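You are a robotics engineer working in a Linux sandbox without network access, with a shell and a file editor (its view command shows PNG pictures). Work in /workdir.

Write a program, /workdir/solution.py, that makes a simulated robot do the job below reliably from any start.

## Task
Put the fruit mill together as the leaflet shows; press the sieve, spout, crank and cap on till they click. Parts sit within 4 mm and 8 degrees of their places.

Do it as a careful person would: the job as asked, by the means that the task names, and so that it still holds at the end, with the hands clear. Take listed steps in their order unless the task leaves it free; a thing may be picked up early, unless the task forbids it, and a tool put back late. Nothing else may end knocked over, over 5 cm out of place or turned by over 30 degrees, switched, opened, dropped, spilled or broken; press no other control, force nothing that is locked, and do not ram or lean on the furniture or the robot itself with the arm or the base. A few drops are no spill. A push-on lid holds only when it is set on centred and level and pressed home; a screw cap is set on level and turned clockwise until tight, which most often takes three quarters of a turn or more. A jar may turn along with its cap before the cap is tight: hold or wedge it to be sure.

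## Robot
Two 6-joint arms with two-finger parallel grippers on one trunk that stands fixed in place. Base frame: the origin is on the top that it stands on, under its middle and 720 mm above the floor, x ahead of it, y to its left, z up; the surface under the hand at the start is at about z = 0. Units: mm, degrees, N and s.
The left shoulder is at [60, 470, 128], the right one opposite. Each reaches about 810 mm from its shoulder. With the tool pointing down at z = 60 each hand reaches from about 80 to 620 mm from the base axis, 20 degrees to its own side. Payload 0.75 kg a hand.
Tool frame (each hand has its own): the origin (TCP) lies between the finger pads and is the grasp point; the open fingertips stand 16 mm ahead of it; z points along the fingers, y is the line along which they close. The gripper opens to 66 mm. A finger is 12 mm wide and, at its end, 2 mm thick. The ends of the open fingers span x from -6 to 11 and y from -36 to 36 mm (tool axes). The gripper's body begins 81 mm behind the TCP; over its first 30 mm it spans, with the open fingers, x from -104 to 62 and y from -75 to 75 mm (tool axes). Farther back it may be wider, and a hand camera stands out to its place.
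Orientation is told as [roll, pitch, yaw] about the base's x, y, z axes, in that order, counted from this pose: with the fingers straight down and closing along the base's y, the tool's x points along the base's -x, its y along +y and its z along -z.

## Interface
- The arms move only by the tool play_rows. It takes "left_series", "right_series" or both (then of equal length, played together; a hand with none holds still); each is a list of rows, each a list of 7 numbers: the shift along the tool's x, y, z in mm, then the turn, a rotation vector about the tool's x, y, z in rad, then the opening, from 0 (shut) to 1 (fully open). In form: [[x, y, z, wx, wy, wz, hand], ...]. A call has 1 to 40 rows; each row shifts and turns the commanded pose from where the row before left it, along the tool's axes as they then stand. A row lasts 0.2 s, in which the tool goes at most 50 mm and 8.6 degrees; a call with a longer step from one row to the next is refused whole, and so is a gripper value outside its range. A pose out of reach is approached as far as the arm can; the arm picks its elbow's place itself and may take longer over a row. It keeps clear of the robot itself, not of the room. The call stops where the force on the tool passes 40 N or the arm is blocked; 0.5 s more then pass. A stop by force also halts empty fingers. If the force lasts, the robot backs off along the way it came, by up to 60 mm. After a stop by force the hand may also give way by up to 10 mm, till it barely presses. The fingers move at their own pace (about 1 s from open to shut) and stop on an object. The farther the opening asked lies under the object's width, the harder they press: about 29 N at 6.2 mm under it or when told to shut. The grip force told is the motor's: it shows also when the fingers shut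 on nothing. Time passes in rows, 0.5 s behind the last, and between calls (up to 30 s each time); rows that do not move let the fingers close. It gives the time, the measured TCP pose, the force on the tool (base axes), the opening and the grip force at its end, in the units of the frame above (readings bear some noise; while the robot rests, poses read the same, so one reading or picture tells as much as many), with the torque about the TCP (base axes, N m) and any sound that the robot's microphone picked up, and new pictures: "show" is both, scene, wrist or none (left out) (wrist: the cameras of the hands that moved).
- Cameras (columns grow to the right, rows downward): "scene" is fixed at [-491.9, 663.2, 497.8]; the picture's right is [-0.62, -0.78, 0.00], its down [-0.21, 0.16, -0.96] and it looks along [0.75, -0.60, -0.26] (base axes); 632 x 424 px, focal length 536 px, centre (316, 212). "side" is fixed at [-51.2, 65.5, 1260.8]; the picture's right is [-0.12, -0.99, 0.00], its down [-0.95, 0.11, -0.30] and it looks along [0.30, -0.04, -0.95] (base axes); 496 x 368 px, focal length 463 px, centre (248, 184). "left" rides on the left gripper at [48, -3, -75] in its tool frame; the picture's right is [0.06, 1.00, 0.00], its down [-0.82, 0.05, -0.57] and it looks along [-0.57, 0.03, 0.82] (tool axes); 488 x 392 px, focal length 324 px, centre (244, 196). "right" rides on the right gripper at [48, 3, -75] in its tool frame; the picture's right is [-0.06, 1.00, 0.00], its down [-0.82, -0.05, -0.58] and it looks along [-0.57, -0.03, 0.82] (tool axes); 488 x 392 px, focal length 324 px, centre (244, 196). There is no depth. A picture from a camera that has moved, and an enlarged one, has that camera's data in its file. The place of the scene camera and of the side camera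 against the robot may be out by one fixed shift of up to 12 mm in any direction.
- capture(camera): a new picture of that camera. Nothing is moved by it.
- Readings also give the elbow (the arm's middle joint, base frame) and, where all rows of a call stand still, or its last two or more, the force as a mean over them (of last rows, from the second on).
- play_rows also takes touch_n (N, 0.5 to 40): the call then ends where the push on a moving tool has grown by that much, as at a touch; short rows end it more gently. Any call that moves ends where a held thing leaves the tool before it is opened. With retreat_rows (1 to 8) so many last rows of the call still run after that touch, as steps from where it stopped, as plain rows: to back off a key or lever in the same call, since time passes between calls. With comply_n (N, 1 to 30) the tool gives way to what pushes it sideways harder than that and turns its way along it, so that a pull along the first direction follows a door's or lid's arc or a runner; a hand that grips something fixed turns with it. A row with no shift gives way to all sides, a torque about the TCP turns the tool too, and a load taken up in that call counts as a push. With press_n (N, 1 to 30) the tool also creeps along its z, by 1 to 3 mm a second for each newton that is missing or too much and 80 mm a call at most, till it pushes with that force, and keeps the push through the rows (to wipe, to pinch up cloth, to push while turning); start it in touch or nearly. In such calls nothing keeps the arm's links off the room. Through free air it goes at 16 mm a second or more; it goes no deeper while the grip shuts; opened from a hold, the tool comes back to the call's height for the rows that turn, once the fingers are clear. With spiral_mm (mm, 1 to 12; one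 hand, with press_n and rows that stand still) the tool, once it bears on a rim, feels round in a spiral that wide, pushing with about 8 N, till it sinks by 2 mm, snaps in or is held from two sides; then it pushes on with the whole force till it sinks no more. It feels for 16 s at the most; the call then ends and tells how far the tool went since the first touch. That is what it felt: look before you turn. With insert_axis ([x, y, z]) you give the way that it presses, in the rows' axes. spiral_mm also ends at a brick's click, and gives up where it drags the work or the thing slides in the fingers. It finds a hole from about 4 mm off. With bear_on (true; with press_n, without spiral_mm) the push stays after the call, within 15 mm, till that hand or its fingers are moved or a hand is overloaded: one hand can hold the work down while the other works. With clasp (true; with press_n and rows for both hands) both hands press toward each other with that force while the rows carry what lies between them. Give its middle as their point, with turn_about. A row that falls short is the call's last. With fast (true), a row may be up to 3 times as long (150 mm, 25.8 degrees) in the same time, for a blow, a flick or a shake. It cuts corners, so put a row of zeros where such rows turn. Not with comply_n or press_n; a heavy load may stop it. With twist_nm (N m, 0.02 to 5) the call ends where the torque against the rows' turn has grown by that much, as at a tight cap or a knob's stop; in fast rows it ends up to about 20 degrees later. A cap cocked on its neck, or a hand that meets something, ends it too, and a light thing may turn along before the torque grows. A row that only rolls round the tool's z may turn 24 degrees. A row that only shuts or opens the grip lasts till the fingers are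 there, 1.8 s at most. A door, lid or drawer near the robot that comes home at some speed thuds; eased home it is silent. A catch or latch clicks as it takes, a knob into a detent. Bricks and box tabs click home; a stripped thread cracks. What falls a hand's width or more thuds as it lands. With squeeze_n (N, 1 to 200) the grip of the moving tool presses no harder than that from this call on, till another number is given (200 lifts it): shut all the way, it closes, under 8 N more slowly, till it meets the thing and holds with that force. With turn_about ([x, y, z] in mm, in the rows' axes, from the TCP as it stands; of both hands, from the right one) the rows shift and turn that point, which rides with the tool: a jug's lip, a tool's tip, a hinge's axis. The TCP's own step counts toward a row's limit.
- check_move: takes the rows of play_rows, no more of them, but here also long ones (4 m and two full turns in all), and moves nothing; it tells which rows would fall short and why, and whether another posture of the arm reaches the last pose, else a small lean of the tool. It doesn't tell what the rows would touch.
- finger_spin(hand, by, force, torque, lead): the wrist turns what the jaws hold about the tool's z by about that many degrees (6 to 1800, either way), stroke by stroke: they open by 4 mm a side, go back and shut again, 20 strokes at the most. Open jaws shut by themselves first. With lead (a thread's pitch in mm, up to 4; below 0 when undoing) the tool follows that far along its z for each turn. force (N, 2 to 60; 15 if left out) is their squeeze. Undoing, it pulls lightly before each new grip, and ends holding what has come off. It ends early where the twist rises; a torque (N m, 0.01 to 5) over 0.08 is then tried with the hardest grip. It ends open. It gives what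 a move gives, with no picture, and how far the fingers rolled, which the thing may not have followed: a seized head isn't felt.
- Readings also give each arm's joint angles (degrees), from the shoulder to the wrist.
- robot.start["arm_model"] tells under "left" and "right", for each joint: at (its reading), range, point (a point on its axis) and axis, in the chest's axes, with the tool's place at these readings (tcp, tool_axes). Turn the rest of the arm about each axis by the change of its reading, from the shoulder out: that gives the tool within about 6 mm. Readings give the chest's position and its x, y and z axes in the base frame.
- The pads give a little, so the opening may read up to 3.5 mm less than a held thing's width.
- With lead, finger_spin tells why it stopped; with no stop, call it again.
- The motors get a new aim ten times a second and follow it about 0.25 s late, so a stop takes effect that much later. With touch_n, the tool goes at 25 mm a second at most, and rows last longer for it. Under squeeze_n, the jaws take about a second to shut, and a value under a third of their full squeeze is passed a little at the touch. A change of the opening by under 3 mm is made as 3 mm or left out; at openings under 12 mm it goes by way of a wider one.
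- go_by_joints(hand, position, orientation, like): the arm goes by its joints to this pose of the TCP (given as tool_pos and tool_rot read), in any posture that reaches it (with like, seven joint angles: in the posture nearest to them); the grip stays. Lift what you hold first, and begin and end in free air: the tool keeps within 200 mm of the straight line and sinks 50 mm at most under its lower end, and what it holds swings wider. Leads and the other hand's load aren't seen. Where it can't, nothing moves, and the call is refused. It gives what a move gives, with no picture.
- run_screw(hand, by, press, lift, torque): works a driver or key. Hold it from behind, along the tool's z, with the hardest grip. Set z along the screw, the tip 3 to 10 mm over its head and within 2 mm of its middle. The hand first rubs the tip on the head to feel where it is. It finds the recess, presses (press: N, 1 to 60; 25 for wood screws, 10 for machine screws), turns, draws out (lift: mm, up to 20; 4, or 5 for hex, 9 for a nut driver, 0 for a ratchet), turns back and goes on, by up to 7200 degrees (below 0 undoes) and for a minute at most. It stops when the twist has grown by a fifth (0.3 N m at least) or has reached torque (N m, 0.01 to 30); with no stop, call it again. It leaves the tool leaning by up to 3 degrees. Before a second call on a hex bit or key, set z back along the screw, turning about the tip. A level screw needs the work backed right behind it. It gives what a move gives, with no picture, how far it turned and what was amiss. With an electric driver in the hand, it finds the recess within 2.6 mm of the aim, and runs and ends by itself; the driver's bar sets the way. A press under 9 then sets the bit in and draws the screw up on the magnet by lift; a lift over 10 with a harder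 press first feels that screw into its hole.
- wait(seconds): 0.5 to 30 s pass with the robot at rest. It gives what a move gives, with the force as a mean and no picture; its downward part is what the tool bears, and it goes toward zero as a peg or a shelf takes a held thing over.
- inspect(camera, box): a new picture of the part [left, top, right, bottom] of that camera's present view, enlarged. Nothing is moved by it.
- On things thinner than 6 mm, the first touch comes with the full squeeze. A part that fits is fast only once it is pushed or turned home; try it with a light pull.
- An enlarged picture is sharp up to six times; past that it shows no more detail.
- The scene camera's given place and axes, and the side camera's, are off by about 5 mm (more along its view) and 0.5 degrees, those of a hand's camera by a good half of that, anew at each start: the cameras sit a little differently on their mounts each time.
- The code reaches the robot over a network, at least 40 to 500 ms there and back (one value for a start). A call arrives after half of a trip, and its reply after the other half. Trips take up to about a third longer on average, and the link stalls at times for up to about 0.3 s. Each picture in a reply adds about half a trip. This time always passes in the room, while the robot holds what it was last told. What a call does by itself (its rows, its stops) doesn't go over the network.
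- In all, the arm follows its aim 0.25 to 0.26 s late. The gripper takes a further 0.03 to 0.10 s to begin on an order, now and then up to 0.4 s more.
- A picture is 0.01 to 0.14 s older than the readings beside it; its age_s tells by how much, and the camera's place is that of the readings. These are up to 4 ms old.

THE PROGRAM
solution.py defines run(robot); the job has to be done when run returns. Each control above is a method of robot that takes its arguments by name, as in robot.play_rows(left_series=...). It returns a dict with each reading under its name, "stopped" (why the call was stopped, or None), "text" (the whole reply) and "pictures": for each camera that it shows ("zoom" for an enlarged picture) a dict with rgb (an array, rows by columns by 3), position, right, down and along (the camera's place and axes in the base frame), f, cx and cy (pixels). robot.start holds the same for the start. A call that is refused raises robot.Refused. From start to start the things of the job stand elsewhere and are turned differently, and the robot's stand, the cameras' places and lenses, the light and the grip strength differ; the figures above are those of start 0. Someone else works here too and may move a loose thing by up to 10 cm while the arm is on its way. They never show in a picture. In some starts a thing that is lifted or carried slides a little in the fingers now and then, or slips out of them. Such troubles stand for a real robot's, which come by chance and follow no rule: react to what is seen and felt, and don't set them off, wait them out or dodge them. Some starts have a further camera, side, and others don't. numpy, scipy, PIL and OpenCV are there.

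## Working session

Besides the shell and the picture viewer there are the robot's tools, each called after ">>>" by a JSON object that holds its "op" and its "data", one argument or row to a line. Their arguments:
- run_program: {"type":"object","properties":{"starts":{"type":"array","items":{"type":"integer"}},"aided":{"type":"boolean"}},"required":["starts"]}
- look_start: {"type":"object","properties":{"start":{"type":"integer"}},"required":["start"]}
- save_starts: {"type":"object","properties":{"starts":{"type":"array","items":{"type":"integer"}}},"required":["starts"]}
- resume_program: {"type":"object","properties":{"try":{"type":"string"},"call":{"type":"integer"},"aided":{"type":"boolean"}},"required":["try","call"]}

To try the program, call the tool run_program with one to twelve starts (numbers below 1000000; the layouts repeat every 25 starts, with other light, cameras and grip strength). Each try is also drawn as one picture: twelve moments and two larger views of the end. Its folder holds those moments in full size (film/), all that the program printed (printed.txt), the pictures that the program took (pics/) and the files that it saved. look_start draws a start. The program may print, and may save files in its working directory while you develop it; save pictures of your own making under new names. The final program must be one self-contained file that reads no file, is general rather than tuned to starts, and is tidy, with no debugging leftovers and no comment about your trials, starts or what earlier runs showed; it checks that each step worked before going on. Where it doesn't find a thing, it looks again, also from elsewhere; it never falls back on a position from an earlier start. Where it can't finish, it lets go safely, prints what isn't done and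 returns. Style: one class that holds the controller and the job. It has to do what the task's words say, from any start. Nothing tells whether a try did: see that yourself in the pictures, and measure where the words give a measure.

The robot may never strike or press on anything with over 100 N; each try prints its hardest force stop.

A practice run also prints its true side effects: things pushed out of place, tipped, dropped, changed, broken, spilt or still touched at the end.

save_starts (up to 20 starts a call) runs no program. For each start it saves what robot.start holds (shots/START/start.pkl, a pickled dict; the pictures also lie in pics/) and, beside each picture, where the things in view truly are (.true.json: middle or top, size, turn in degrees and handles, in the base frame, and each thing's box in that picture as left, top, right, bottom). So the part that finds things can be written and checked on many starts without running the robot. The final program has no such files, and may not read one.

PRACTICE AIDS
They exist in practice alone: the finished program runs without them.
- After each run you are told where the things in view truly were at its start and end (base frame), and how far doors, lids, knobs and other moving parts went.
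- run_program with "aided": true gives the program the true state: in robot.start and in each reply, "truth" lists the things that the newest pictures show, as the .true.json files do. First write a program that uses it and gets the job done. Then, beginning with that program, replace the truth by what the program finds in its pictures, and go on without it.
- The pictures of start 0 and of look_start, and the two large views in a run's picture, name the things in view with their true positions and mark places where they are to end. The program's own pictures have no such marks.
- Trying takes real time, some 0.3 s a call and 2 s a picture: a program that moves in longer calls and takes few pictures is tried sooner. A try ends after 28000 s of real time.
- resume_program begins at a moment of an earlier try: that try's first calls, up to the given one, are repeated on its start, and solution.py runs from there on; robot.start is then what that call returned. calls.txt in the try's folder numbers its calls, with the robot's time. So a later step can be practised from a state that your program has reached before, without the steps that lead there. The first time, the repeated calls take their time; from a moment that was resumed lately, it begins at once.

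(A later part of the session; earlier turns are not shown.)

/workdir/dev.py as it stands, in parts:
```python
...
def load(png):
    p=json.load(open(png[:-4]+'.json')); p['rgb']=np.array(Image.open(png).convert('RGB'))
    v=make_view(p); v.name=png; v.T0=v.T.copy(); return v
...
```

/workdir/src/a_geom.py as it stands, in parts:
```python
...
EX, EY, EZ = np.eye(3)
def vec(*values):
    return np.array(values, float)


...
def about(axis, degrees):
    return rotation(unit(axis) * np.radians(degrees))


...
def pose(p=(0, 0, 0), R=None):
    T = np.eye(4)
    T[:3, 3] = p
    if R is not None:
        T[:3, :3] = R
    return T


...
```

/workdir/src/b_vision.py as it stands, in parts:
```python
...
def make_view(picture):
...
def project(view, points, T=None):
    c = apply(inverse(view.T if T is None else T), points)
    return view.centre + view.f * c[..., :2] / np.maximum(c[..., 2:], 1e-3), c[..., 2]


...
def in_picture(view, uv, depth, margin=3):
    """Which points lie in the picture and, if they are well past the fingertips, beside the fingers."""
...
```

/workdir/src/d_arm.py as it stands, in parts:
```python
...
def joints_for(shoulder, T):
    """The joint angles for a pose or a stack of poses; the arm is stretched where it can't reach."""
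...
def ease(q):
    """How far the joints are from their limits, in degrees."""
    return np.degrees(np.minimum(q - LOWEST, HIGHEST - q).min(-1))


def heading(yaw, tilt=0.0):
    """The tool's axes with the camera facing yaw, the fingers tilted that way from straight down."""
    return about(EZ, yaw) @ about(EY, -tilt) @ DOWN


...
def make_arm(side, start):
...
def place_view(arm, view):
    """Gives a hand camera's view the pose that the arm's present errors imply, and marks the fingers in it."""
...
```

```bash
cd /workdir && cat src/c_things.py; cat t20.py dev.py
```

```text
# ---------------------------------------------------------------- the things of the job (mm)
# Mill frame: origin on the table under the column, x toward the mouth. A part's z is its axis.
AXIS_HEIGHT = 104.9
BOARD = 7.2
LEVEL = about(EY, 90)
CRADLED = np.array([[0, 0, 1], [-1, 0, 0], [0, -1, 0.0]])


def sleeve(outer, inner, z0, z1, **options):
    return lathe([(inner, z0), (outer, z0), (outer, z1), (inner, z1), (inner, z0)], **options)


def ring_on_board(outer, inner, top, x, y):
    return lathe([(outer + 1, BOARD), (outer, BOARD, 0.5), (outer, top), (inner, top), (inner, BOARD, 0.5),
                  (inner - 1, BOARD)], pose((x, y, 0)))


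def patch(xs, ys, z):
    return np.array([(x, y, z) for x in xs for y in ys], float)


def band(radius, zs, count=6):
    return np.array([(radius * np.cos(a), radius * np.sin(a), z) for z in zs
                     for a in np.arange(count) * 2 * np.pi / count])


def make_thing(name, solids, colours, **facts):
    """Colours: for each tint, points inside the thing's outline ('bare' for points outside its wood)."""
    corners = np.vstack([apply(s.at, band(r, [z], 24)) for s in solids if s.kind == 'lathe' for r, z in s.rz]
                        + [s.points for s in solids if s.kind != 'lathe'])
    middle = (corners.min(0) + corners.max(0)) / 2
    known = dict(shell=solids, T=None, place=None, cradle=None, done=False,
                 round=all(s.kind == 'cord' or (s.kind == 'lathe' and not s.at[:2, 3].any()) for s in solids))
    return Bag(**{**known, **facts}, name=name, solids=solids, colours=colours, corners=corners, middle=middle,
               radius=np.linalg.norm(corners - middle, axis=1).max())


def make_mill():
    solids = [block((-47.8, 202.1), (-55.8, 55.8), (0, BOARD), fillet=1.0),
              block((-32.9, 32.9), (-40, 40), (4.2, 13.1), fillet=0.8, spacing=3.1),
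              lathe([(30, 13.1), (23.8, 13.1), (12.6, 39.2, 0), (12.6, 87)]),
              lathe([(5.3, -28.2), (22.9, -28.2), (22.9, 30.7, 0.5), (27.8, 30.7), (27.8, 34.9), (22.9, 34.9, 0.5),
                     (22.9, 52), (18.8, 52), (17.1, 50.3), (17.1, -23.1, 0), (5.3, -23.1, 0), (5.3, -28.2)],
                    pose((0, 0, AXIS_HEIGHT), LEVEL)),
              lathe([(21, 117), (21, 152), (16.6, 152), (16.3, 151.7), (16.3, 129)], pose((8.1, 0, 0))),
              ring_on_board(35.3, 31.9, 11, 88.1, 0), ring_on_board(27.3, 24.1, 11, 165.2, 0)]
    solids += [lathe([(4.1, 13.1), (4.1, 13.8, 0.5), (0, 13.8)], pose((x, y, 0))) for x in (-24, 24) for y in (-31, 31)]
    steel = np.vstack([patch((-20, 20), (-25, 25), 13), patch([0], [0], 45), patch([0], [0], 70),
                       patch((-15, 10, 35), [0], AXIS_HEIGHT), patch([8], [0], 135)])
    bare = np.vstack([patch(range(-30, 200, 45), (-74, 74), 0), patch([220], (-35, 0, 35), 0)])
    return make_thing('mill', solids, dict(wood=patch(range(50, 200, 28), (-44, 0, 44), BOARD), steel=steel, bare=bare))


def make_rack():
    cradles = [(-42.3, -33.5, -127.5, 15.3, 31.7), (13, 20.8, -127.5, 15.3, 31.7), (-93.5, -84.7, -47.5, 19.4, 17),
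               (-18.1, -10.3, -47.5, 13.4, 33.3), (36, 53.6, -47.5, 14.9, 29.7), (-25, -15.4, 27.5, 13, 34.2),
               (-34.9, -25.1, 107.5, 12.1, 33.9), (73.2, 82.8, 112.3, 12.2, 33.8), (27.1, 63, 47.4, 12.1, 34.1),
               (-81, -70.8, 42.5, 18.9, 18.2)]
    solids = [block((-105, 105), (-152.5, 152.5), (0, BOARD), fillet=1.0, spacing=5.3)]
    solids += [block((x0, x1), (y - half, y + half), (5, top), weight=0.5, spacing=3.3)
               for x0, x1, y, half, top in cradles]
    wood = np.vstack([patch((-90, -30, 30, 90), (-92, 0, 140), BOARD), patch((-90, 10, 90), (75,), BOARD)])
    bare = np.vstack([patch((-122, 122), (-120, -60, 0, 60, 120), 0), patch((-70, 0, 70), (-172, 172), 0)])
    return make_thing('rack', solids, dict(wood=wood, bare=bare, white=patch((-30, 0, 30, 60), [-127.5], 40),
                                           red=patch((42, 56), [-47.5], 40), steel=patch((-80, -50), [-47.5], 40)))


def make_holder():
    solids = [block((-44.8, 44.8), (-79.6, 79.6), (0, BOARD), fillet=1.0),
              ring_on_board(22, 16.3, 21.4, 0, 35.5), ring_on_board(17, 12, 21.4, 0, -50)]
    bare = np.vstack([patch((-60, 60), (-60, 0, 60), 0), patch((-25, 25), (-95, 95), 0)])
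    return make_thing('holder', solids, dict(wood=patch((-32, 0, 32), (-68, -22, 10, 68), BOARD), bare=bare))


def make_leaflet():
    sheet = hull([(x + back, y, z) for x, z in ((-96.8, 4.8), (54.4, 265)) for y in (-210.6, 210.6)
                  for back in (0, 1.5)], spacing=7.3)
    stand = hull([(x, y, z) for x, z in ((-99, 0), (55, 267), (98, 0)) for y in (-211, 211)])
    white = np.vstack([patch([-96.8 + 151.2 * t], np.linspace(-203, 203, 8), 4.8 + 260.2 * t) for t in (0.02, 0.25, 0.5)])
    dull = np.vstack([patch([-115], np.linspace(-200, 200, 6), 0), patch([-85], (-232, 232), 0)])
    return make_thing('leaflet', [sheet], dict(white=white, dull=dull), shell=[stand])


def make_parts():
    """The parts in the leaflet's order, with their places on the mill and in the rack."""
    def upright(x, z):
        return pose((x, 0, z))

    def on_axis(x):
        return pose((x, 0, AXIS_HEIGHT), LEVEL)

    def in_rack(x, y):
        return pose((x, y, 40), CRADLED)

    z = np.linspace(6.2, 131.5, 260)
    turn, r = 2 * np.pi * (z - 11.4) / 12.09, np.interp(z, (70.9, 137.5), (14.85, 4.7))
    shaft = [(0, -49.2), (3.9, -49.2, 0), (4.9, -48.2), (4.9, 0), (16.7, 0)]
    return [
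        make_thing('bowl', [lathe([(0, 0), (28.7, 0, 0.5), (31.4, 9.7, 0), (40.8, 30, 0), (42, 48.4), (38.7, 48.4),
                                   (38.3, 30, 0), (27.1, 9.7, 0), (27.1, 4.2, 0.5), (0, 4.2)])],
                   dict(blue=np.vstack([band(22, [6]), band(36, [42])])), place=upright(88.1, BOARD)),
        make_thing('cup', [lathe([(0, 0), (20.8, 0, 0.5), (26, 51.1), (22.7, 51.1), (19.4, 2.8, 0.5), (0, 2.8)])],
                   dict(yellow=band(18, (6, 45))), place=upright(165.2, BOARD)),
        make_thing('auger', [lathe(shaft + [(16.7, 5.1), (12.6, 5.1, 0), (12.6, 74.2, 0), (5, 137.5), (0, 137.5)]),
                             cord(np.c_[r * np.cos(turn), r * np.sin(turn), z], 2.0, 0.6)],
                   dict(white=band(7, (5, 40, 75, 110), 3)), place=on_axis(-23.1), cradle=in_rack(-46.1, -127.5),
                   shell=[lathe(shaft + [(16.7, 72), (6, 137.5), (0, 137.5)])]),
        make_thing('seal', [sleeve(27.8, 24.3, 0, 5.9)], dict(rust=band(26, [3], 14)), place=on_axis(34.9),
                   cradle=in_rack(-78.1, 42.5)),
        make_thing('sieve', [lathe([(24.9, 0), (27.9, 0), (27.9, 13.8), (21.5, 13.8, 0.5), (13.1, 72.8, 0.5),
                                    (15.9, 72.8), (15.9, 76), (12.5, 76, 0.5), (12.5, 88.4), (5.1, 88.4), (5.1, 76, 0),
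                                    (17.6, 10.7), (24.9, 10.7, 0.5), (24.9, 0)])],
                   dict(steel=band(9, (7, 30, 55, 80), 3)), place=on_axis(41.2), cradle=in_rack(-95.4, -47.5)),
        make_thing('spout', [lathe([(13, 0), (15.6, 0), (15.6, 21.9, 0.4), (11.7, 36), (9.1, 36), (13, 21.9, 0), (13, 0)])],
                   dict(red=band(10, (5, 28), 4)), place=on_axis(117.2), cradle=in_rack(31.9, -47.5)),
        make_thing('collar', [sleeve(11.7, 6.4, 0, 12.2)], dict(brass=band(8.5, [6])), place=on_axis(-40.4),
                   cradle=in_rack(-26.2, 27.5)),
        make_thing('crank', [sleeve(11, 5.4, 0, 14.1), block((8, 66.7), (-6.8, 6.8), (1, 7), fillet=0.5, spacing=2.7),
                             lathe([(0, -48.3), (7.8, -48.3, 0.6), (10.8, -45.3, 0.6), (10.8, -1.4, 0.6), (7.8, 1.6, 0.6),
                                    (0, 1.6)], pose((65.2, 0, 0)))],
                   dict(brown=band(4, (-38, -24, -10), 3) + 65.2 * EX, steel=patch((0, 20, 40), [0], 4)),
                   place=on_axis(-54.5), cradle=in_rack(71.2, 112.4)),
        make_thing('cap', [lathe([(0, 0), (8.7, 0, 0.6), (10.6, 1.9, 0.6), (10.6, 17.8), (5.3, 17.8), (5.3, 5, 0), (0, 5)])],
                   dict(black=band(6, (5, 13), 4)), place=on_axis(-72.3), cradle=in_rack(-38.9, 107.5)),
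        make_thing('hopper', [lathe([(12.5, 0), (15.4, 0), (15.4, 20.4, 0.5), (21, 20.4), (21, 21.2, 0), (47.2, 58.1, 0.5),
                                     (47.2, 74.4), (43.6, 74.4), (43.6, 58.5, 0.4), (12.4, 24.2), (12.5, 0)])],
                   dict(white=np.vstack([band(28, [42]), band(41, [68])])), place=upright(8.1, 131.6)),
        make_thing('pusher', [lathe([(0, 0), (10.6, 0), (10.6, 18, 0.3), (17.5, 18, 0.5), (17.5, 23.3, 0.7), (7.2, 23.3, 0.3),
                                     (7.2, 78.8, 0.3), (12.3, 82.5, 0.5), (12.3, 94.1, 0.5), (9.4, 97.4, 0.5), (0, 97.4)])],
                   dict(red=np.vstack([band(6, (8, 21, 88), 3), band(0, (35, 50, 65), 1)])), place=upright(8.1, 142)),
    ]


# ---------------------------------------------------------------- distances, for keeping clear
def distance_to(solid, points):
    """The signed distance of points from a solid (a little short near a hull's corners)."""
    P = apply(solid.back, points)
    if solid.kind == 'hull':
        return (P @ solid.planes[:, :3].T + solid.planes[:, 3]).max(1)
    r, z = np.hypot(P[:, 0], P[:, 1]), P[:, 2]
    (r0, z0), (dr, dz) = solid.rz[:-1].T[:, :, None], np.diff(solid.rz, axis=0).T[:, :, None]
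    t = (((r - r0) * dr + (z - z0) * dz) / (dr * dr + dz * dz)).clip(0, 1)
    distance = np.hypot(r - r0 - t * dr, z - z0 - t * dz).min(0)
    t = (z - z0) / np.where(dz == 0, 1e-9, dz)
    inside = (((z > z0) != (z > z0 + dz)) & (r0 + t * dr > r)).sum(0) % 2 == 1
    return np.where(inside, -distance, distance)


def gaps(balls, bodies, most=40.0):
    """The free distance between each ball (x, y, z, radius) and the table or the bodies."""
    flat = balls.reshape(-1, 4)
    free = np.minimum(flat[:, 2] - flat[:, 3], most)
    for solids, T in bodies:
        centres = apply(T, [s.centre for s in solids])
        middle = centres.mean(0)
        extent = max(norm(c - middle) + s.radius for c, s in zip(centres, solids))
        close = np.flatnonzero(np.linalg.norm(flat[:, :3] - middle, axis=1) - flat[:, 3] < extent + most)
        P, radius = apply(inverse(T), flat[close, :3]), flat[close, 3]
        for solid in solids:
            near = np.flatnonzero(np.linalg.norm(P - solid.centre, axis=1) - radius - solid.radius < free[close])
            if len(near):
                free[close[near]] = np.minimum(free[close[near]], distance_to(solid, P[near]) - radius[near])
    return free.reshape(balls.shape[:-1])


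def moved(T, balls):
    """Balls carried by one pose or by a stack of them."""
    centres = balls[:, :3] @ np.swapaxes(T[..., :3, :3], -1, -2) + T[..., None, :3, 3]
    return np.concatenate([centres, np.broadcast_to(balls[:, 3:], centres.shape[:-1] + (1,))], -1)


def balls_of(thing):
    """Small balls spread over a thing's skin."""
    cells = {}
    for solid in thing.shell:
        if solid.kind == 'lathe':
            rz = np.vstack([np.linspace(a, b, int(norm(b - a) / 8) + 2) for a, b in zip(solid.rz[:-1], solid.rz[1:])])
            points = apply(solid.at, np.vstack([band(max(r - 3, 0), [z], int(r * 0.6) + 1) for r, z in rz]))
        else:
            points = solid.rims[:, :3]
        cells.update({tuple((p // 7).astype(int)): p for p in points})
    return np.c_[list(cells.values()), np.full(len(cells), 3.0)]


def resting_turns(part):
    """The ways in which a part can lie on the table."""
    centre = balls_of(part)[:, :3].mean(0)
    hull_of = ConvexHull(part.corners)
    ways = []
    for plane in hull_of.equations:
        foot = centre - (plane[:3] @ centre + plane[3]) * plane[:3]
        if (hull_of.equations[:, :3] @ foot + hull_of.equations[:, 3]).max() < 0.05:
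            down = vec(np.hypot(*plane[:2]), 0, plane[2]) if part.round else plane[:3]
            if all(angle(down, other) > 10 for other in ways):
                ways.append(down)
    turns = []
    for down in ways:
        yaws = [0] if part.round and abs(down[2]) > 0.99 else range(0, 360, 15)
        turns += [about(EZ, yaw) @ swing(down, -EZ) for yaw in yaws]
    return turns
exec(open('dev.py').read())
mill=make_mill(); rack=make_rack(); holder=make_holder(); leaflet=make_leaflet(); parts={p.name:p for p in make_parts()}
for p in parts.values(): print(p.name,p.round,sorted(set(round(angle(R[:,2],EZ)) for R in resting_turns(p))),len(resting_turns(p)),len(balls_of(p)),end='; ')
def grid(xs,ys,pace): return np.c_[np.mgrid[xs[0]:xs[1]:pace,ys[0]:ys[1]:pace].reshape(2,-1).T,np.zeros(len(np.arange(*xs,pace))*len(np.arange(*ys,pace)))].astype(float)
NAMES={'bowl':'pulp bowl','cup':'peel cup','hopper':'hopper','pusher':'pusher','rack':'drying rack','holder':'hopper holder','leaflet':'leaflet'}
for k in map(int,sys.argv[1:]):
    t0=time.time()
    st=pickle.load(open(f'shots/{k}/start.pkl','rb')); arms={s:make_arm(s,st) for s in SIDES}
    truth={}
    for f in glob.glob(f'shots/{k}/pics/*.true.json'):
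        for t in json.load(open(f))['things']:
            if t['centre'][1]<250: truth[t['name']]=t
    views=[]
    for f in sorted(glob.glob(f'runs/011_start{k}/pics/*.png')):
        side=f.split('_')[-1][:-4]
        if side not in SIDES or '000_' in f: continue
        v=load(f); a=arms[side]; v.side=side; v.gap=66; v.q=joints_for(a.shoulder,v.T@inverse(a.mount)); views.append(v)
    print('\n== start',k,len(views))
    for s,a in arms.items():
        mine=[v for v in views if v.side==s]; sc=find_fingers(a,mine[:4])
        for v in mine: place_view(a,v)
        tone=table_tone(mine,grid((50,500),(-600,400),15))
        for v in mine: v.tone=tone
        print(s,'fingers',round(sc,2),a.error[6:9],'tone',tone)
    R=[v for v in views if v.side=='right']
    C=candidates(R,mill,[about(EZ,y) for y in range(0,360,12)],grid((150,560),(-560,100),10),5)
    print('t',round(time.time()-t0,1))
    res=[]
    for c,T in C:
        for v in best_views(R,mill,T,2):
            f=match([v],mill,T,stiffness(40,8),reach=36,rolls=(-8,-4,0,4,8),scales=(0.95,1,1.05))
            res.append((f.score,f,v))
        print(' cand',round(c,2),T[:3,3],round(np.degrees(np.arctan2(T[1,0],T[0,0]))),[(round(r[0],2),r[1].points) for r in res[-2:]])
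    _,f,v=max(res,key=lambda r:r[0])
    flat=lambda T:pose((T[0,3],T[1,3],0.4),about(EZ,np.degrees(np.arctan2(T[1,0],T[0,0]))))
    S=[sighting(arms['right'],v,f)]; mill.T=calibrate(arms,S,flat(f.T)); out=[]
    for w in best_views(R,mill,mill.T,6)+best_views([v for v in views if v.side=='left'],mill,mill.T,3):
        if w is v: continue
        a=arms[w.side]; place_view(a,w)
        f=match([w],mill,mill.T,stiffness(30,5),reach=40,rolls=(-6,-3,0,3,6),scales=(0.96,1,1.04)); out.append((w.side[0],round(f.score,2),f.points))
        if f.score>0.22 and f.points>200: S.append(sighting(a,w,f)); mill.T=calibrate(arms,S,mill.T)
    print(out); print('mill',mill.T[:2,3],round(np.degrees(np.arctan2(mill.T[1,0],mill.T[0,0])),1),[np.degrees(a.error[:6]) for a in arms.values()],'t',round(time.time()-t0,1))
    for w in views: place_view(arms[w.side],w); w.maps={}
    others=[(mill.solids,mill.T)]
    for th,turns,pl,n in[(leaflet,[about(EZ,y) for y in range(-30,31,5)],grid((450,750),(-500,100),10),3),(rack,[about(EZ,y) for y in range(0,360,8)],grid((120,520),(-300,300),10),3),
        (holder,[about(EZ,y) for y in range(0,360,15)],grid((0,620),(-650,0),10),4)]+[(parts[n],resting_turns(parts[n]),grid((-40,680),(-680,100),7),6) for n in('bowl','cup','hopper','pusher')]:
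        t1=time.time(); C=candidates(R,th,turns,pl,n,others); res=[]; t2=time.time()
        for c,T in C:
            vs=best_views(R,th,T,3,others)
            f=match(vs,th,T,stiffness((15,15,4),(2,2,10)),others,reach=14,rolls=(-5,0,5) if not th.round else (0,)); f.c=colour_score(vs,th,f.T[:3,:3],f.T[None,:3,3])[0]; res.append(f)
        f=max(res,key=lambda f:f.score*f.c); t=truth.get(NAMES[th.name])
        print(th.name.ljust(8),' '.join(f'{c:.2f}/{r.c:.2f}/{r.score:.2f}' for (c,_),r in zip(C,res)),'|',apply(f.T,th.middle),round(angle(f.T[:3,2],EZ)),'true',t and t['centre'],round(t2-t1,1),round(time.time()-t2,1))
        others.append((th.solids,f.T))
import json,glob,os,pickle,sys
from PIL import Image
for _f in ['a_geom','b_vision','b_vision2','c_things','d_arm']:
    exec(compile(open(f'/workdir/src/{_f}.py').read(),f'/workdir/src/{_f}.py','exec'))
np.set_printoptions(precision=2,suppress=True,linewidth=200)
def load(png):
    p=json.load(open(png[:-4]+'.json')); p['rgb']=np.array(Image.open(png).convert('RGB'))
    v=make_view(p); v.name=png; v.T0=v.T.copy(); return v
def overlay(view,edges,scale=2,box=None,flip=False,M=None):
    im=cv2.resize(view.rgb,None,fx=scale,fy=scale,interpolation=cv2.INTER_CUBIC)
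    im=np.ascontiguousarray(im)
    for e in (edges if isinstance(edges,list) else [edges]):
        if not len(e.P): continue
        b=backing(view,e,M); uv,_=project(view,e.P if M is None else apply(M,e.P))
        for (u,v),s in zip((uv+0.5)*scale-0.5,b):
            cv2.circle(im,(int(round(u*8)),int(round(v*8))),8,(0,255,0) if s>0.25 else (255,0,255),-1,cv2.LINE_AA,3)
    if box is not None: im=im[int(box[1]*scale):int(box[3]*scale),int(box[0]*scale):int(box[2]*scale)]
    if flip: im=im[::-1,::-1]
    return im
def sheet(ims,cols=2,out='/workdir/pics/m.png',labels=None):
    w=max(i.shape[1] for i in ims); h=max(i.shape[0] for i in ims); rows=(len(ims)+cols-1)//cols
    W=np.zeros((h*rows,w*cols,3),np.uint8)
    for k,i in enumerate(ims):
        i=np.ascontiguousarray(i)
        if labels: cv2.putText(i,str(labels[k]),(3,14),cv2.FONT_HERSHEY_SIMPLEX,0.5,(255,255,0),1,cv2.LINE_AA)
        W[(k//cols)*h:(k//cols)*h+i.shape[0],(k%cols)*w:(k%cols)*w+i.shape[1]]=i
    Image.fromarray(W).save(out)
def dark_mask(v):
    g=v.smooth.max(2)
    m=(g<55).astype(np.uint8)
    m=cv2.morphologyEx(m,cv2.MORPH_OPEN,np.ones((5,5),np.uint8))
    n,l=cv2.connectedComponents(m)
    ids=set(l[-1])|set(l[200:,0])|set(l[200:,-1]); ids.discard(0)
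    return cv2.dilate(np.isin(l,list(ids)).astype(np.uint8),np.ones((7,7),np.uint8))>0
def fit_cam(v,bodies,reach=30,sig=(10,4),others=(),rolls=(-4,-2,0,2,4),scales=(0.96,1,1.04)):
    T0=v.T.copy()
    e=visible_edges(v,bodies,others)
    if len(e.P)<30: return 0,e
    eye=T0[:3,3]; prior=stiffness(*sig); best=None
    for A,B in (slide_over(v,e,reach,rolls,scales) if reach else [(np.eye(4),np.eye(4))]):
        M,_=settle([v],[thin(e,400)],prior,eye,A@B,(8,5,3) if reach else (4,2))
        s=backing(v,e,M,1.5)@e.W
        if best is None or s>best[0]: best=(s,M)
    v.T=inverse(best[1])@T0
    e=visible_edges(v,bodies,others)
    M,H=settle([v],[e],stiffness(*sig),v.T[:3,3],None,(3,2)); v.T=inverse(M)@v.T
    e=visible_edges(v,bodies,others)
    return backing(v,e)@e.W/e.W.sum(),e
```

View /workdir/start0/pics/000_scene.png

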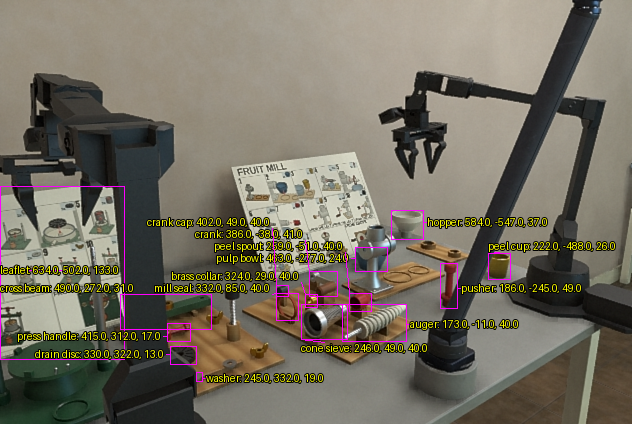

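View /workdir/start0/pics/000_side.png

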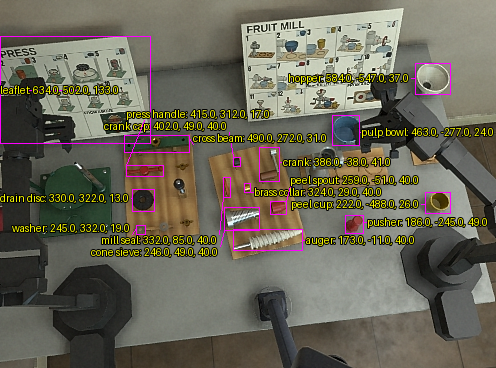

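```bash
cd /workdir && cat t17.py; python3 t17.py | head -40; cat exp2_base.py; cat e2.py; cat mont.py; python3 -c "
import json;d=json.load(open('shots/4/pics/000_scene.true.json'))
for t in d['things']: print(t)" | cut -c1-330
```

```text
import json,glob,numpy as np
from collections import defaultdict
for k in range(25):
    th=defaultdict(list)
    for kk in (k,k+25):
        for f in glob.glob(f'shots/{kk}/pics/*.true.json'):
            for t in json.load(open(f))['things']:
                c=tuple(t['centre'])
                if not any(np.allclose(c,o['centre'],atol=3) for o in th[t['name']]): th[t['name']].append(t)
    def s(n,full=False): return '/'.join(f"{t['centre'][0]:.0f},{t['centre'][1]:.0f}"+(f",{t['yaw']:.0f}" if full else '')+(f" T{t['tilt']}" if t['tilt'] and not full else '') for t in th.get(n,[]))
    print(k,'hold',s('hopper holder'),'spin',s('spindle'),'rack',s('drying rack',1),'leaf',s('leaflet',1),'| bowl',s('pulp bowl'),'cup',s('peel cup'),'hop',s('hopper'),'push',s('pusher'))
    if k in(0,4):
        for n,ts in th.items():
            for t in ts: print('    ',n,t['centre'],t['size'],t['yaw'])
0 hold  spin 335,207 rack  leaf 634,502,-90 | bowl 463,-277 cup 222,-488 hop 584,-547 push 186,-245
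     pulp bowl [463.0, -277.0, 24.0] [84.0, 82.0, 48.0] 107.0
     peel cup [222.0, -488.0, 26.0] [52.0, 51.0, 52.0] -63.0
     auger [173.0, -11.0, 40.0] [32.0, 32.0, 188.0] -88.0
     mill seal [332.0, 85.0, 40.0] [54.0, 54.0, 6.0] -5.0
     brass collar [324.0, 29.0, 40.0] [23.0, 23.0, 12.0] -117.0
     hopper [584.0, -547.0, 37.0] [92.0, 92.0, 74.0] -8.0
     pusher [186.0, -245.0, 49.0] [35.0, 35.0, 98.0] 77.0
     cone sieve [246.0, 49.0, 40.0] [54.0, 54.0, 88.0] 96.0
     peel spout [259.0, -51.0, 40.0] [31.0, 31.0, 36.0] 96.0
     crank [386.0, -38.0, 41.0] [86.0, 21.0, 62.0] 8.0
     crank cap [402.0, 49.0, 40.0] [21.0, 21.0, 18.0] 101.0
     leaflet [634.0, 502.0, 133.0] [420.0, 193.0, 265.0] -90.0
     press handle [415.0, 312.0, 17.0] [104.0, 25.0, 18.0] -90.0
     drain disc [330.0, 322.0, 13.0] [59.0, 59.0, 10.0] -90.0
     washer [245.0, 332.0, 19.0] [23.0, 23.0, 3.0] -90.0
     washer [245.0, 267.0, 19.0] [23.0, 23.0, 3.0] -90.0
     cross beam [490.0, 272.0, 31.0] [184.0, 28.0, 26.0] -90.0
     spindle [335.0, 207.0, 65.0] [27.0, 27.0, 113.0] -90.0
     press basket [295.0, 687.0, 38.0] [86.0, 86.0, 75.0] -90.0
1 hold  spin 335,257 rack  leaf 633,552,-90 | bowl 266,-413 cup 225,-215 hop 431,-201 push 176,-283
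2 hold 425,-505 spin 335,207 rack  leaf 634,502,-90 | bowl 239,-186 cup 260,-396 hop 524,-532 push 181,-358
3 hold 416,-501 spin 335,207 rack 344,25,-88 leaf 620,-196,-88 | bowl 134,-261 cup 249,-198 hop 414,-481 push 457,-374
4 hold 425,-505 spin  rack  leaf 634,502,-90 | bowl 256,-447 cup 472,-374 hop 206,-304 push 490,-277
     pulp bowl [256.0, -447.0, 24.0] [84.0, 82.0, 48.0] 40.0
     peel cup [472.0, -374.0, 26.0] [52.0, 51.0, 52.0] -40.0
     auger [228.0, 12.0, 40.0] [32.0, 32.0, 188.0] -100.0
     mill seal [404.0, 73.0, 40.0] [54.0, 54.0, 6.0] -17.0
     brass collar [385.0, 19.0, 40.0] [23.0, 23.0, 12.0] -129.0
     hopper [206.0, -304.0, 37.0] [92.0, 92.0, 74.0] -111.0
     pusher [490.0, -277.0, 49.0] [35.0, 35.0, 98.0] 127.0
     cone sieve [312.0, 56.0, 40.0] [54.0, 54.0, 88.0] 84.0
     peel spout [304.0, -45.0, 40.0] [31.0, 31.0, 36.0] 84.0
     crank [431.0, -59.0, 41.0] [86.0, 21.0, 62.0] -4.0
     crank cap [465.0, 23.0, 40.0] [21.0, 21.0, 18.0] 89.0
     leaflet [634.0, 502.0, 133.0] [420.0, 193.0, 265.0] -90.0
     press handle [415.0, 312.0, 17.0] [104.0, 25.0, 18.0] -90.0
     hopper holder [425.0, -505.0, 11.0] [90.0, 160.0, 22.0] -90.0
     drain disc [330.0, 322.0, 13.0] [59.0, 59.0, 10.0] -90.0
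     washer [245.0, 332.0, 19.0] [23.0, 23.0, 3.0] -90.0
import pickle
np.set_printoptions(precision=2,suppress=True,linewidth=200)
def ori(yaw,tilt=0,roll=0): return about(EZ,yaw)@about(EX,roll)@about(EY,-tilt)@R0
class X:
    def __init__(s,robot):
        s.robot=robot; s.r=robot.start; s.cmd={h:tool_pose(s.r,h) for h in('left','right')}; s.g={'left':1.,'right':1.}; s.log=[]
    def rows(s,h,poses):
        rows=[]
        for T in poses:
            D=inverse(s.cmd[h])@T; rows.append([float(x) for x in np.r_[D[:3,3],rotvec(D[:3,:3]),s.g[h]]]); s.cmd[h]=T
        return rows
    def play(s,h,poses,tag='',show='none',**k):
        for i in range(0,len(poses),40):
            s.r=s.robot.play_rows(**{h+'_series':s.rows(h,poses[i:i+40])},show=show if i+40>=len(poses) else 'none',**k)
        if s.r['stopped'] or 'short' in s.r['text'] or 'reach' in s.r['text']: print(tag,s.r['text'][:300])
        s.note(h,tag)
    def note(s,h,tag):
        r={k:v for k,v in s.r.items() if k not in('pictures','truth')}
        r['cams']={c:{k:v for k,v in p.items() if k!='rgb'} for c,p in s.r.get('pictures',{}).items()}
        s.log.append(dict(tag=tag,h=h,cmd=s.cmd[h],r=r))
    def goq(s,h,q,tag='',**k):
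        q0=ik(h,s.cmd[h]); n=int(np.degrees(abs(q-q0)).max()/3)+1
        s.play(h,[fk(h,q0+(q-q0)*(i+1)/n) for i in range(n)],tag,**k)
    def go(s,h,T,tag='',**k): s.goq(h,ik(h,T),tag,**k)
    def wait(s,h,t,tag='wait'):
        s.r=s.robot.wait(seconds=t); s.note(h,tag)
    def save(s): pickle.dump(s.log,open('log.pkl','wb'))
def run(robot):
    x=X(robot)
    for h in('left','right'):
        T=x.cmd[h].copy(); T[2,3]=335; x.go(h,T)
    def look(h,psi,rho,t,z=330,turn=0):
        p=SH[h]+about(EZ,psi)@vec(rho,0,0); p[2]=z
        x.go(h,pose(p,ori(psi+turn,t)),'look'); x.r=robot.capture(camera=h)
        if not x.log[1:] or len(x.log)<4: print(x.r.keys())
    look('left',0,250,0)
    for psi in(-15,15,45,75,105): look('right',psi,240,5)
    for psi,rho,t,turn in((70,380,5,0),(45,330,0,-25),(25,330,0,50),(5,380,0,0)): look('right',psi,rho,t,turn=turn)
    look('right',0,250,0)
    for psi,rho,t,turn in((-45,400,5,0),(-65,480,10,0),(-58,600,25,-30)): look('left',psi,rho,t,turn=turn)
import sys
from PIL import Image, ImageDraw
def mont(files,out,cols=3,scale=1.0,label=True):
    ims=[Image.open(f).convert('RGB') for f in files]
    w=max(i.width for i in ims); h=max(i.height for i in ims)
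    rows=(len(ims)+cols-1)//cols
    W=Image.new('RGB',(w*cols,h*rows))
    for k,(i,f) in enumerate(zip(ims,files)):
        if label: ImageDraw.Draw(i).text((2,2),f.split('/')[-1],fill=(0,255,0))
        W.paste(i,((k%cols)*w,(k//cols)*h))
    if scale!=1: W=W.resize((int(W.width*scale),int(W.height*scale)),Image.LANCZOS)
    W.save(out)
if __name__=='__main__':
    mont(sys.argv[3:],'/workdir/pics/m.png',int(sys.argv[1]),float(sys.argv[2]))
{'name': 'pulp bowl', 'centre': [256.0, -447.0, 24.0], 'size': [84.0, 82.0, 48.0], 'yaw': 40.0, 'tilt': 0, 'foot_top_z': [0.0, 48.0], 'box': [283, 346, 349, 413]}
{'name': 'peel cup', 'centre': [472.0, -374.0, 26.0], 'size': [52.0, 51.0, 52.0], 'yaw': -40.0, 'tilt': 0, 'foot_top_z': [0.0, 52.0], 'box': [425, 298, 460, 345]}
{'name': 'auger', 'centre': [228.0, 12.0, 40.0], 'size': [32.0, 32.0, 188.0], 'yaw': -100.0, 'tilt': 90, 'foot_top_z': [24.0, 56.0], 'box': [240, 209, 257, 250]}
{'name': 'mill seal', 'centre': [404.0, 73.0, 40.0], 'size': [54.0, 54.0, 6.0], 'yaw': -17.0, 'tilt': 90, 'foot_top_z': [13.0, 67.0], 'box': [309, 197, 332, 218]}
{'name': 'brass collar', 'centre': [385.0, 19.0, 40.0], 'size': [23.0, 23.0, 12.0], 'yaw': -129.0, 'tilt': 90, 'foot_top_z': [28.0, 52.0], 'box': [313, 213, 322, 224]}
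{'name': 'hopper', 'centre': [206.0, -304.0, 37.0], 'size': [92.0, 92.0, 74.0], 'yaw': -111.0, 'tilt': 0, 'foot_top_z': [0.0, 74.0], 'box': [228, 279, 291, 342]}
{'name': 'pusher', 'centre': [490.0, -277.0, 49.0], 'size': [35.0, 35.0, 98.0], 'yaw': 127.0, 'tilt': 0, 'foot_top_z': [0.0, 98.0], 'box': [412, 248, 435, 304]}
{'name': 'cone sieve', 'centre': [312.0, 56.0, 40.0], 'size': [54.0, 54.0, 88.0], 'yaw': 84.0, 'tilt': 90, 'foot_top_z': [13.0, 67.0], 'box': [269, 197, 294, 228]}
{'name': 'peel spout', 'centre': [304.0, -45.0, 40.0], 'size': [31.0, 31.0, 36.0], 'yaw': 84.0, 'tilt': 90, 'foot_top_z': [25.0, 55.0], 'box': [281, 225, 297, 245]}
{'name': 'crank', 'centre': [431.0, -59.0, 41.0], 'size': [86.0, 21.0, 62.0], 'yaw': -4.0, 'tilt': 90, 'foot_top_z': [29.0, 52.0], 'box': [353, 229, 375, 241]}
{'name': 'crank cap', 'centre': [465.0, 23.0, 40.0], 'size': [21.0, 21.0, 18.0], 'yaw': 89.0, 'tilt': 90, 'foot_top_z': [29.0, 51.0], 'box': [348, 209, 360, 221]}
{'name': 'leaflet', 'centre': [634.0, 502.0, 133.0], 'size': [420.0, 193.0, 265.0], 'yaw': -90.0, 'tilt': 0, 'foot_top_z': [0.0, 265.0], 'box': [311, 70, 411, 188]}
{'name': 'press handle', 'centre': [415.0, 312.0, 17.0], 'size': [104.0, 25.0, 18.0], 'yaw': -90.0, 'tilt': 0, 'foot_top_z': [8.0, 26.0], 'box': [296, 175, 310, 193]}
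{'name': 'hopper holder', 'centre': [425.0, -505.0, 11.0], 'size': [90.0, 160.0, 22.0], 'yaw': -90.0, 'tilt': 0, 'foot_top_z': [0.0, 22.0], 'box': [384, 366, 531, 424]}
{'name': 'drain disc', 'centre': [330.0, 322.0, 13.0], 'size': [59.0, 59.0, 10.0], 'yaw': -90.0, 'tilt': 0, 'foot_top_z': [8.0, 18.0], 'box': [260, 181, 279, 192]}
{'name': 'washer', 'centre': [245.0, 332.0, 19.0], 'size': [23.0, 23.0, 3.0], 'yaw': -90.0, 'tilt': 0, 'foot_top_z': [17.0, 20.0]}
```

```bash
cd /workdir && ls runs | tr '\n' ' '; ls pics | tr '\n' ' '; ls runs/011_start29/pics | grep png | tr '\n' ' '; python3 mont.py 4 0.62 $(ls runs/011_start29/pics/*.png | grep -v 000_)
```

```text
003_start2 004_start13 004_start16 004_start3 005_start2 006_start2 007_start4 007_start6 008_start4 009_start4 010_start4 011_start25 011_start26 011_start27 011_start28 011_start29 011_start30 011_start31 011_start32 011_start33 011_start34 011_start35 011_start36 all_scene.png all_side.png leaf.png m.png 000_left.png 000_right.png 000_scene.png 000_side.png 005_left.png 007_right.png 010_right.png 012_right.png 015_right.png 017_right.png 019_right.png 022_right.png 025_right.png 027_right.png 030_right.png 032_left.png 035_left.png 
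```

View /workdir/pics/m.png

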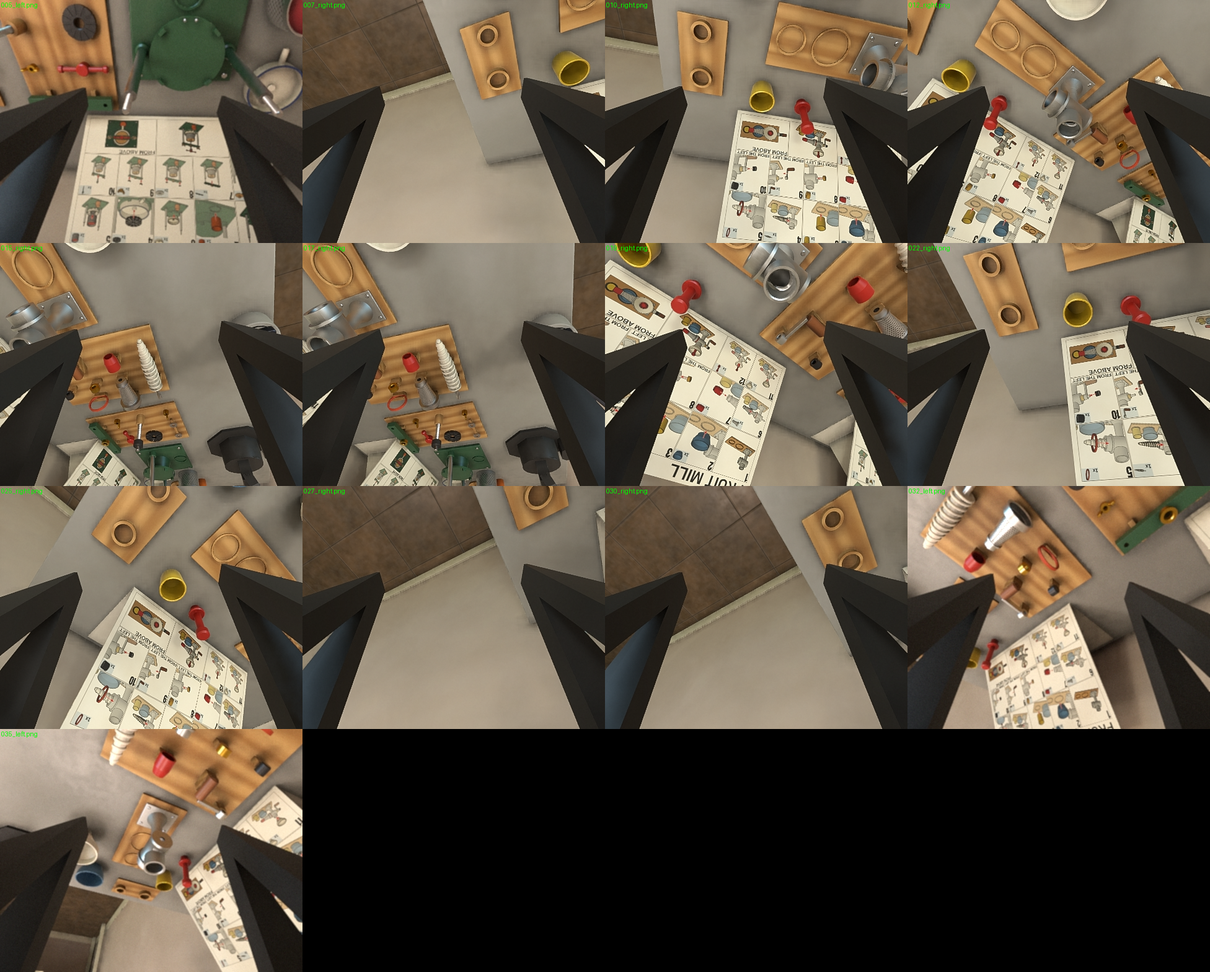

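```bash
cd /workdir && head -c 900 runs/011_start29/calls.txt; echo; python3 - <<'E'
import pickle
st=pickle.load(open('shots/4/start.pkl','rb')); print([k for k in st]); print(st['arm_model']['right']['range'])
L=pickle.load(open('runs/010_start4/log.pkl','rb')); print(list(L[3]['r'].keys())); print(L[3]['r']['text'][:900])
E
cat > t21.py <<'E'
exec(open('dev.py').read())
st=pickle.load(open('shots/4/start.pkl','rb')); a=make_arm('right',st)
v=make_view(st['pictures']['right']); v.gap=66
G=np.c_[np.mgrid[-40:681:20,-660:281:20].reshape(2,-1).T,np.full(37*48,25)].astype(float)
cnt=np.zeros(len(G),int)
for psi,rho,z,t,turn in [(p,r,z,t,tu) for p,r,z,t,tu in eval(sys.argv[1])]:
    p=a.shoulder+about(EZ,psi)@vec(rho,0,0); p[2]=z
    v.q=joints_for(a.shoulder,pose(p,heading(psi+turn,t))); place_view(a,v)
    print((psi,rho,z,t,turn),p[:2].round(),round(ease(v.q)),end='; ')
    uv,d=project(v,G); cnt+=in_picture(v,uv,d,15)&(d<620)
print()
for row in cnt.reshape(37,48)[::-2]: print(''.join(str(min(c,9)) if c else '.' for c in row[::-1]))
E
python3 t21.py "[(0,240,330,0,0),(25,240,330,0,0),(55,240,330,0,0),(85,240,330,0,0),(65,390,330,0,0),(35,360,330,0,0),(0,360,330,0,0),(5,330,320,0,120),(40,380,320,0,-130),(50,380,320,0,130),(85,330,320,0,-120),(0,170,270,-18,0),(45,170,270,-18,0),(90,170,270,-18,0)]"
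```

```text
1 1.6 s play_rows
2 3.2 s play_rows
3 5.2 s play_rows
4 5.3 s capture
5 8.4 s play_rows
6 8.5 s capture
7 11.2 s play_rows
8 11.3 s capture
9 14.2 s play_rows
10 14.3 s capture
11 17.1 s play_rows
12 17.2 s capture
13 18.1 s play_rows
14 18.2 s capture
15 21.3 s play_rows
16 21.4 s capture
17 23.9 s play_rows
18 24.0 s capture
19 29.8 s play_rows
20 29.9 s capture
21 34.0 s play_rows
22 34.1 s capture
23 36.8 s play_rows
24 36.9 s capture
25 40.6 s play_rows
26 40.7 s capture
27 43.4 s play_rows
28 43.5 s capture

['stopped', 'text', 'time', 'left_tool_pos', 'left_tool_rot', 'left_ft_force', 'left_torque', 'left_finger_gap', 'left_gripper_force', 'left_joint angles', 'left_elbow', 'right_tool_pos', 'right_tool_rot', 'right_ft_force', 'right_torque', 'right_finger_gap', 'right_gripper_force', 'right_joint angles', 'right_elbow', 'chest position', 'chest axes', 'pictures', 'arm_model']
[[-175.0, 175.0], [-104.0, 70.0], [0.0, 0.0], [2.0, 178.0], [-175.0, 175.0], [-105.0, 126.0], [-175.0, 175.0]]
['stopped', 'text', 'time', 'left_tool_pos', 'left_tool_rot', 'left_ft_force', 'left_mean force', 'left_torque', 'left_finger_gap', 'left_gripper_force', 'left_joint angles', 'left_elbow', 'right_tool_pos', 'right_tool_rot', 'right_ft_force', 'right_mean force', 'right_torque', 'right_finger_gap', 'right_gripper_force', 'right_joint angles', 'right_elbow', 'chest position', 'chest axes', 'cams']
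time: 13.1
left_tool_pos: [396.7, 470.4, 278.0]
left_tool_rot: [-0.3, 0.5, -0.1]
left_ft_force: [-1.5, -0.1, -2.0]
left_mean force: [-1.91, -0.26, -1.71]
left_torque: [0.03, -0.05, 0.01]
left_finger_gap: 66.0
left_gripper_force: 0.0
left_joint angles: [-0.3, -3.3, 0.0, 84.3, 0.3, 99.5, -0.3]
left_elbow: [102.0, 469.9, 431.2]
right_tool_pos: [353.6, -328.4, 224.8]
right_tool_rot: [1.9, -24.5, 89.2]
right_ft_force: [2.2, 0.9, -2.4]
right_mean force: [1.43, 0.66, -3.17]
right_torque: [0.02, 0.17, 0.02]
right_finger_gap: 66.0
right_gripper_force: 0.1
right_joint angles: [11.1, -10.0, 0.0, 105.3, 24.5, 82.2, -81.4]
right_elbow: [66.0, -468.8, 434.0]
chest position: [-0.1, 0.0, 128.0]
chest axes: [[1.0, 0.0, 0.0], [0.0, 1.0, 0.0], [0.0, 0.0, 1.0]]
(0, 240, 330, 0, 0) [ 300. -470.] 14; (25, 240, 330, 0, 0) [ 277. -369.] 14; (55, 240, 330, 0, 0) [ 198. -273.] 14; (85, 240, 330, 0, 0) [  81. -231.] 14; (65, 390, 330, 0, 0) [ 225. -117.] 10; (35, 360, 330, 0, 0) [ 355. -264.] 12; (0, 360, 330, 0, 0) [ 420. -470.] 12; (5, 330, 320, 0, 120) [ 389. -441.] 16; (40, 380, 320, 0, -130) [ 351. -226.] 13; (50, 380, 320, 0, 130) [ 304. -179.] 13; (85, 330, 320, 0, -120) [  89. -141.] 16; (0, 170, 270, -18, 0) [ 230. -470.] 9; (45, 170, 270, -18, 0) [ 180. -350.] 9; (90, 170, 270, -18, 0) [  60. -300.] 9; 
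.....1.11111111123322222223323333333222222222222
....22221111222333332222333322333333322222222221
..1222222122233333333222333344344344322222222212
..1112222222333333334334545666664444322222233222
.11111111233222333334443457788887665444444454443
111111112222332223344445457778988777654455554433
111111122222222122234466756679999986656655554333
111123222222222222335477787778997776655555443332
111333334333333333556677688887788776665655554322
112333333444456665555776688877778866667554444332
222333333345579777777977788888887764455544332211
112333333344567889887777788988766776555555221122
112222222333357767787888677776766655554433322222
..1111111111134456656666688676655422232333222222
..1111111112233455566666676566532211..11..111111
.111111111222334555556665555565421............11
.111111122222344445555456655544322111...........
.11111111111133333344444445543333211............
1111111111112333222244444431133322..............
```

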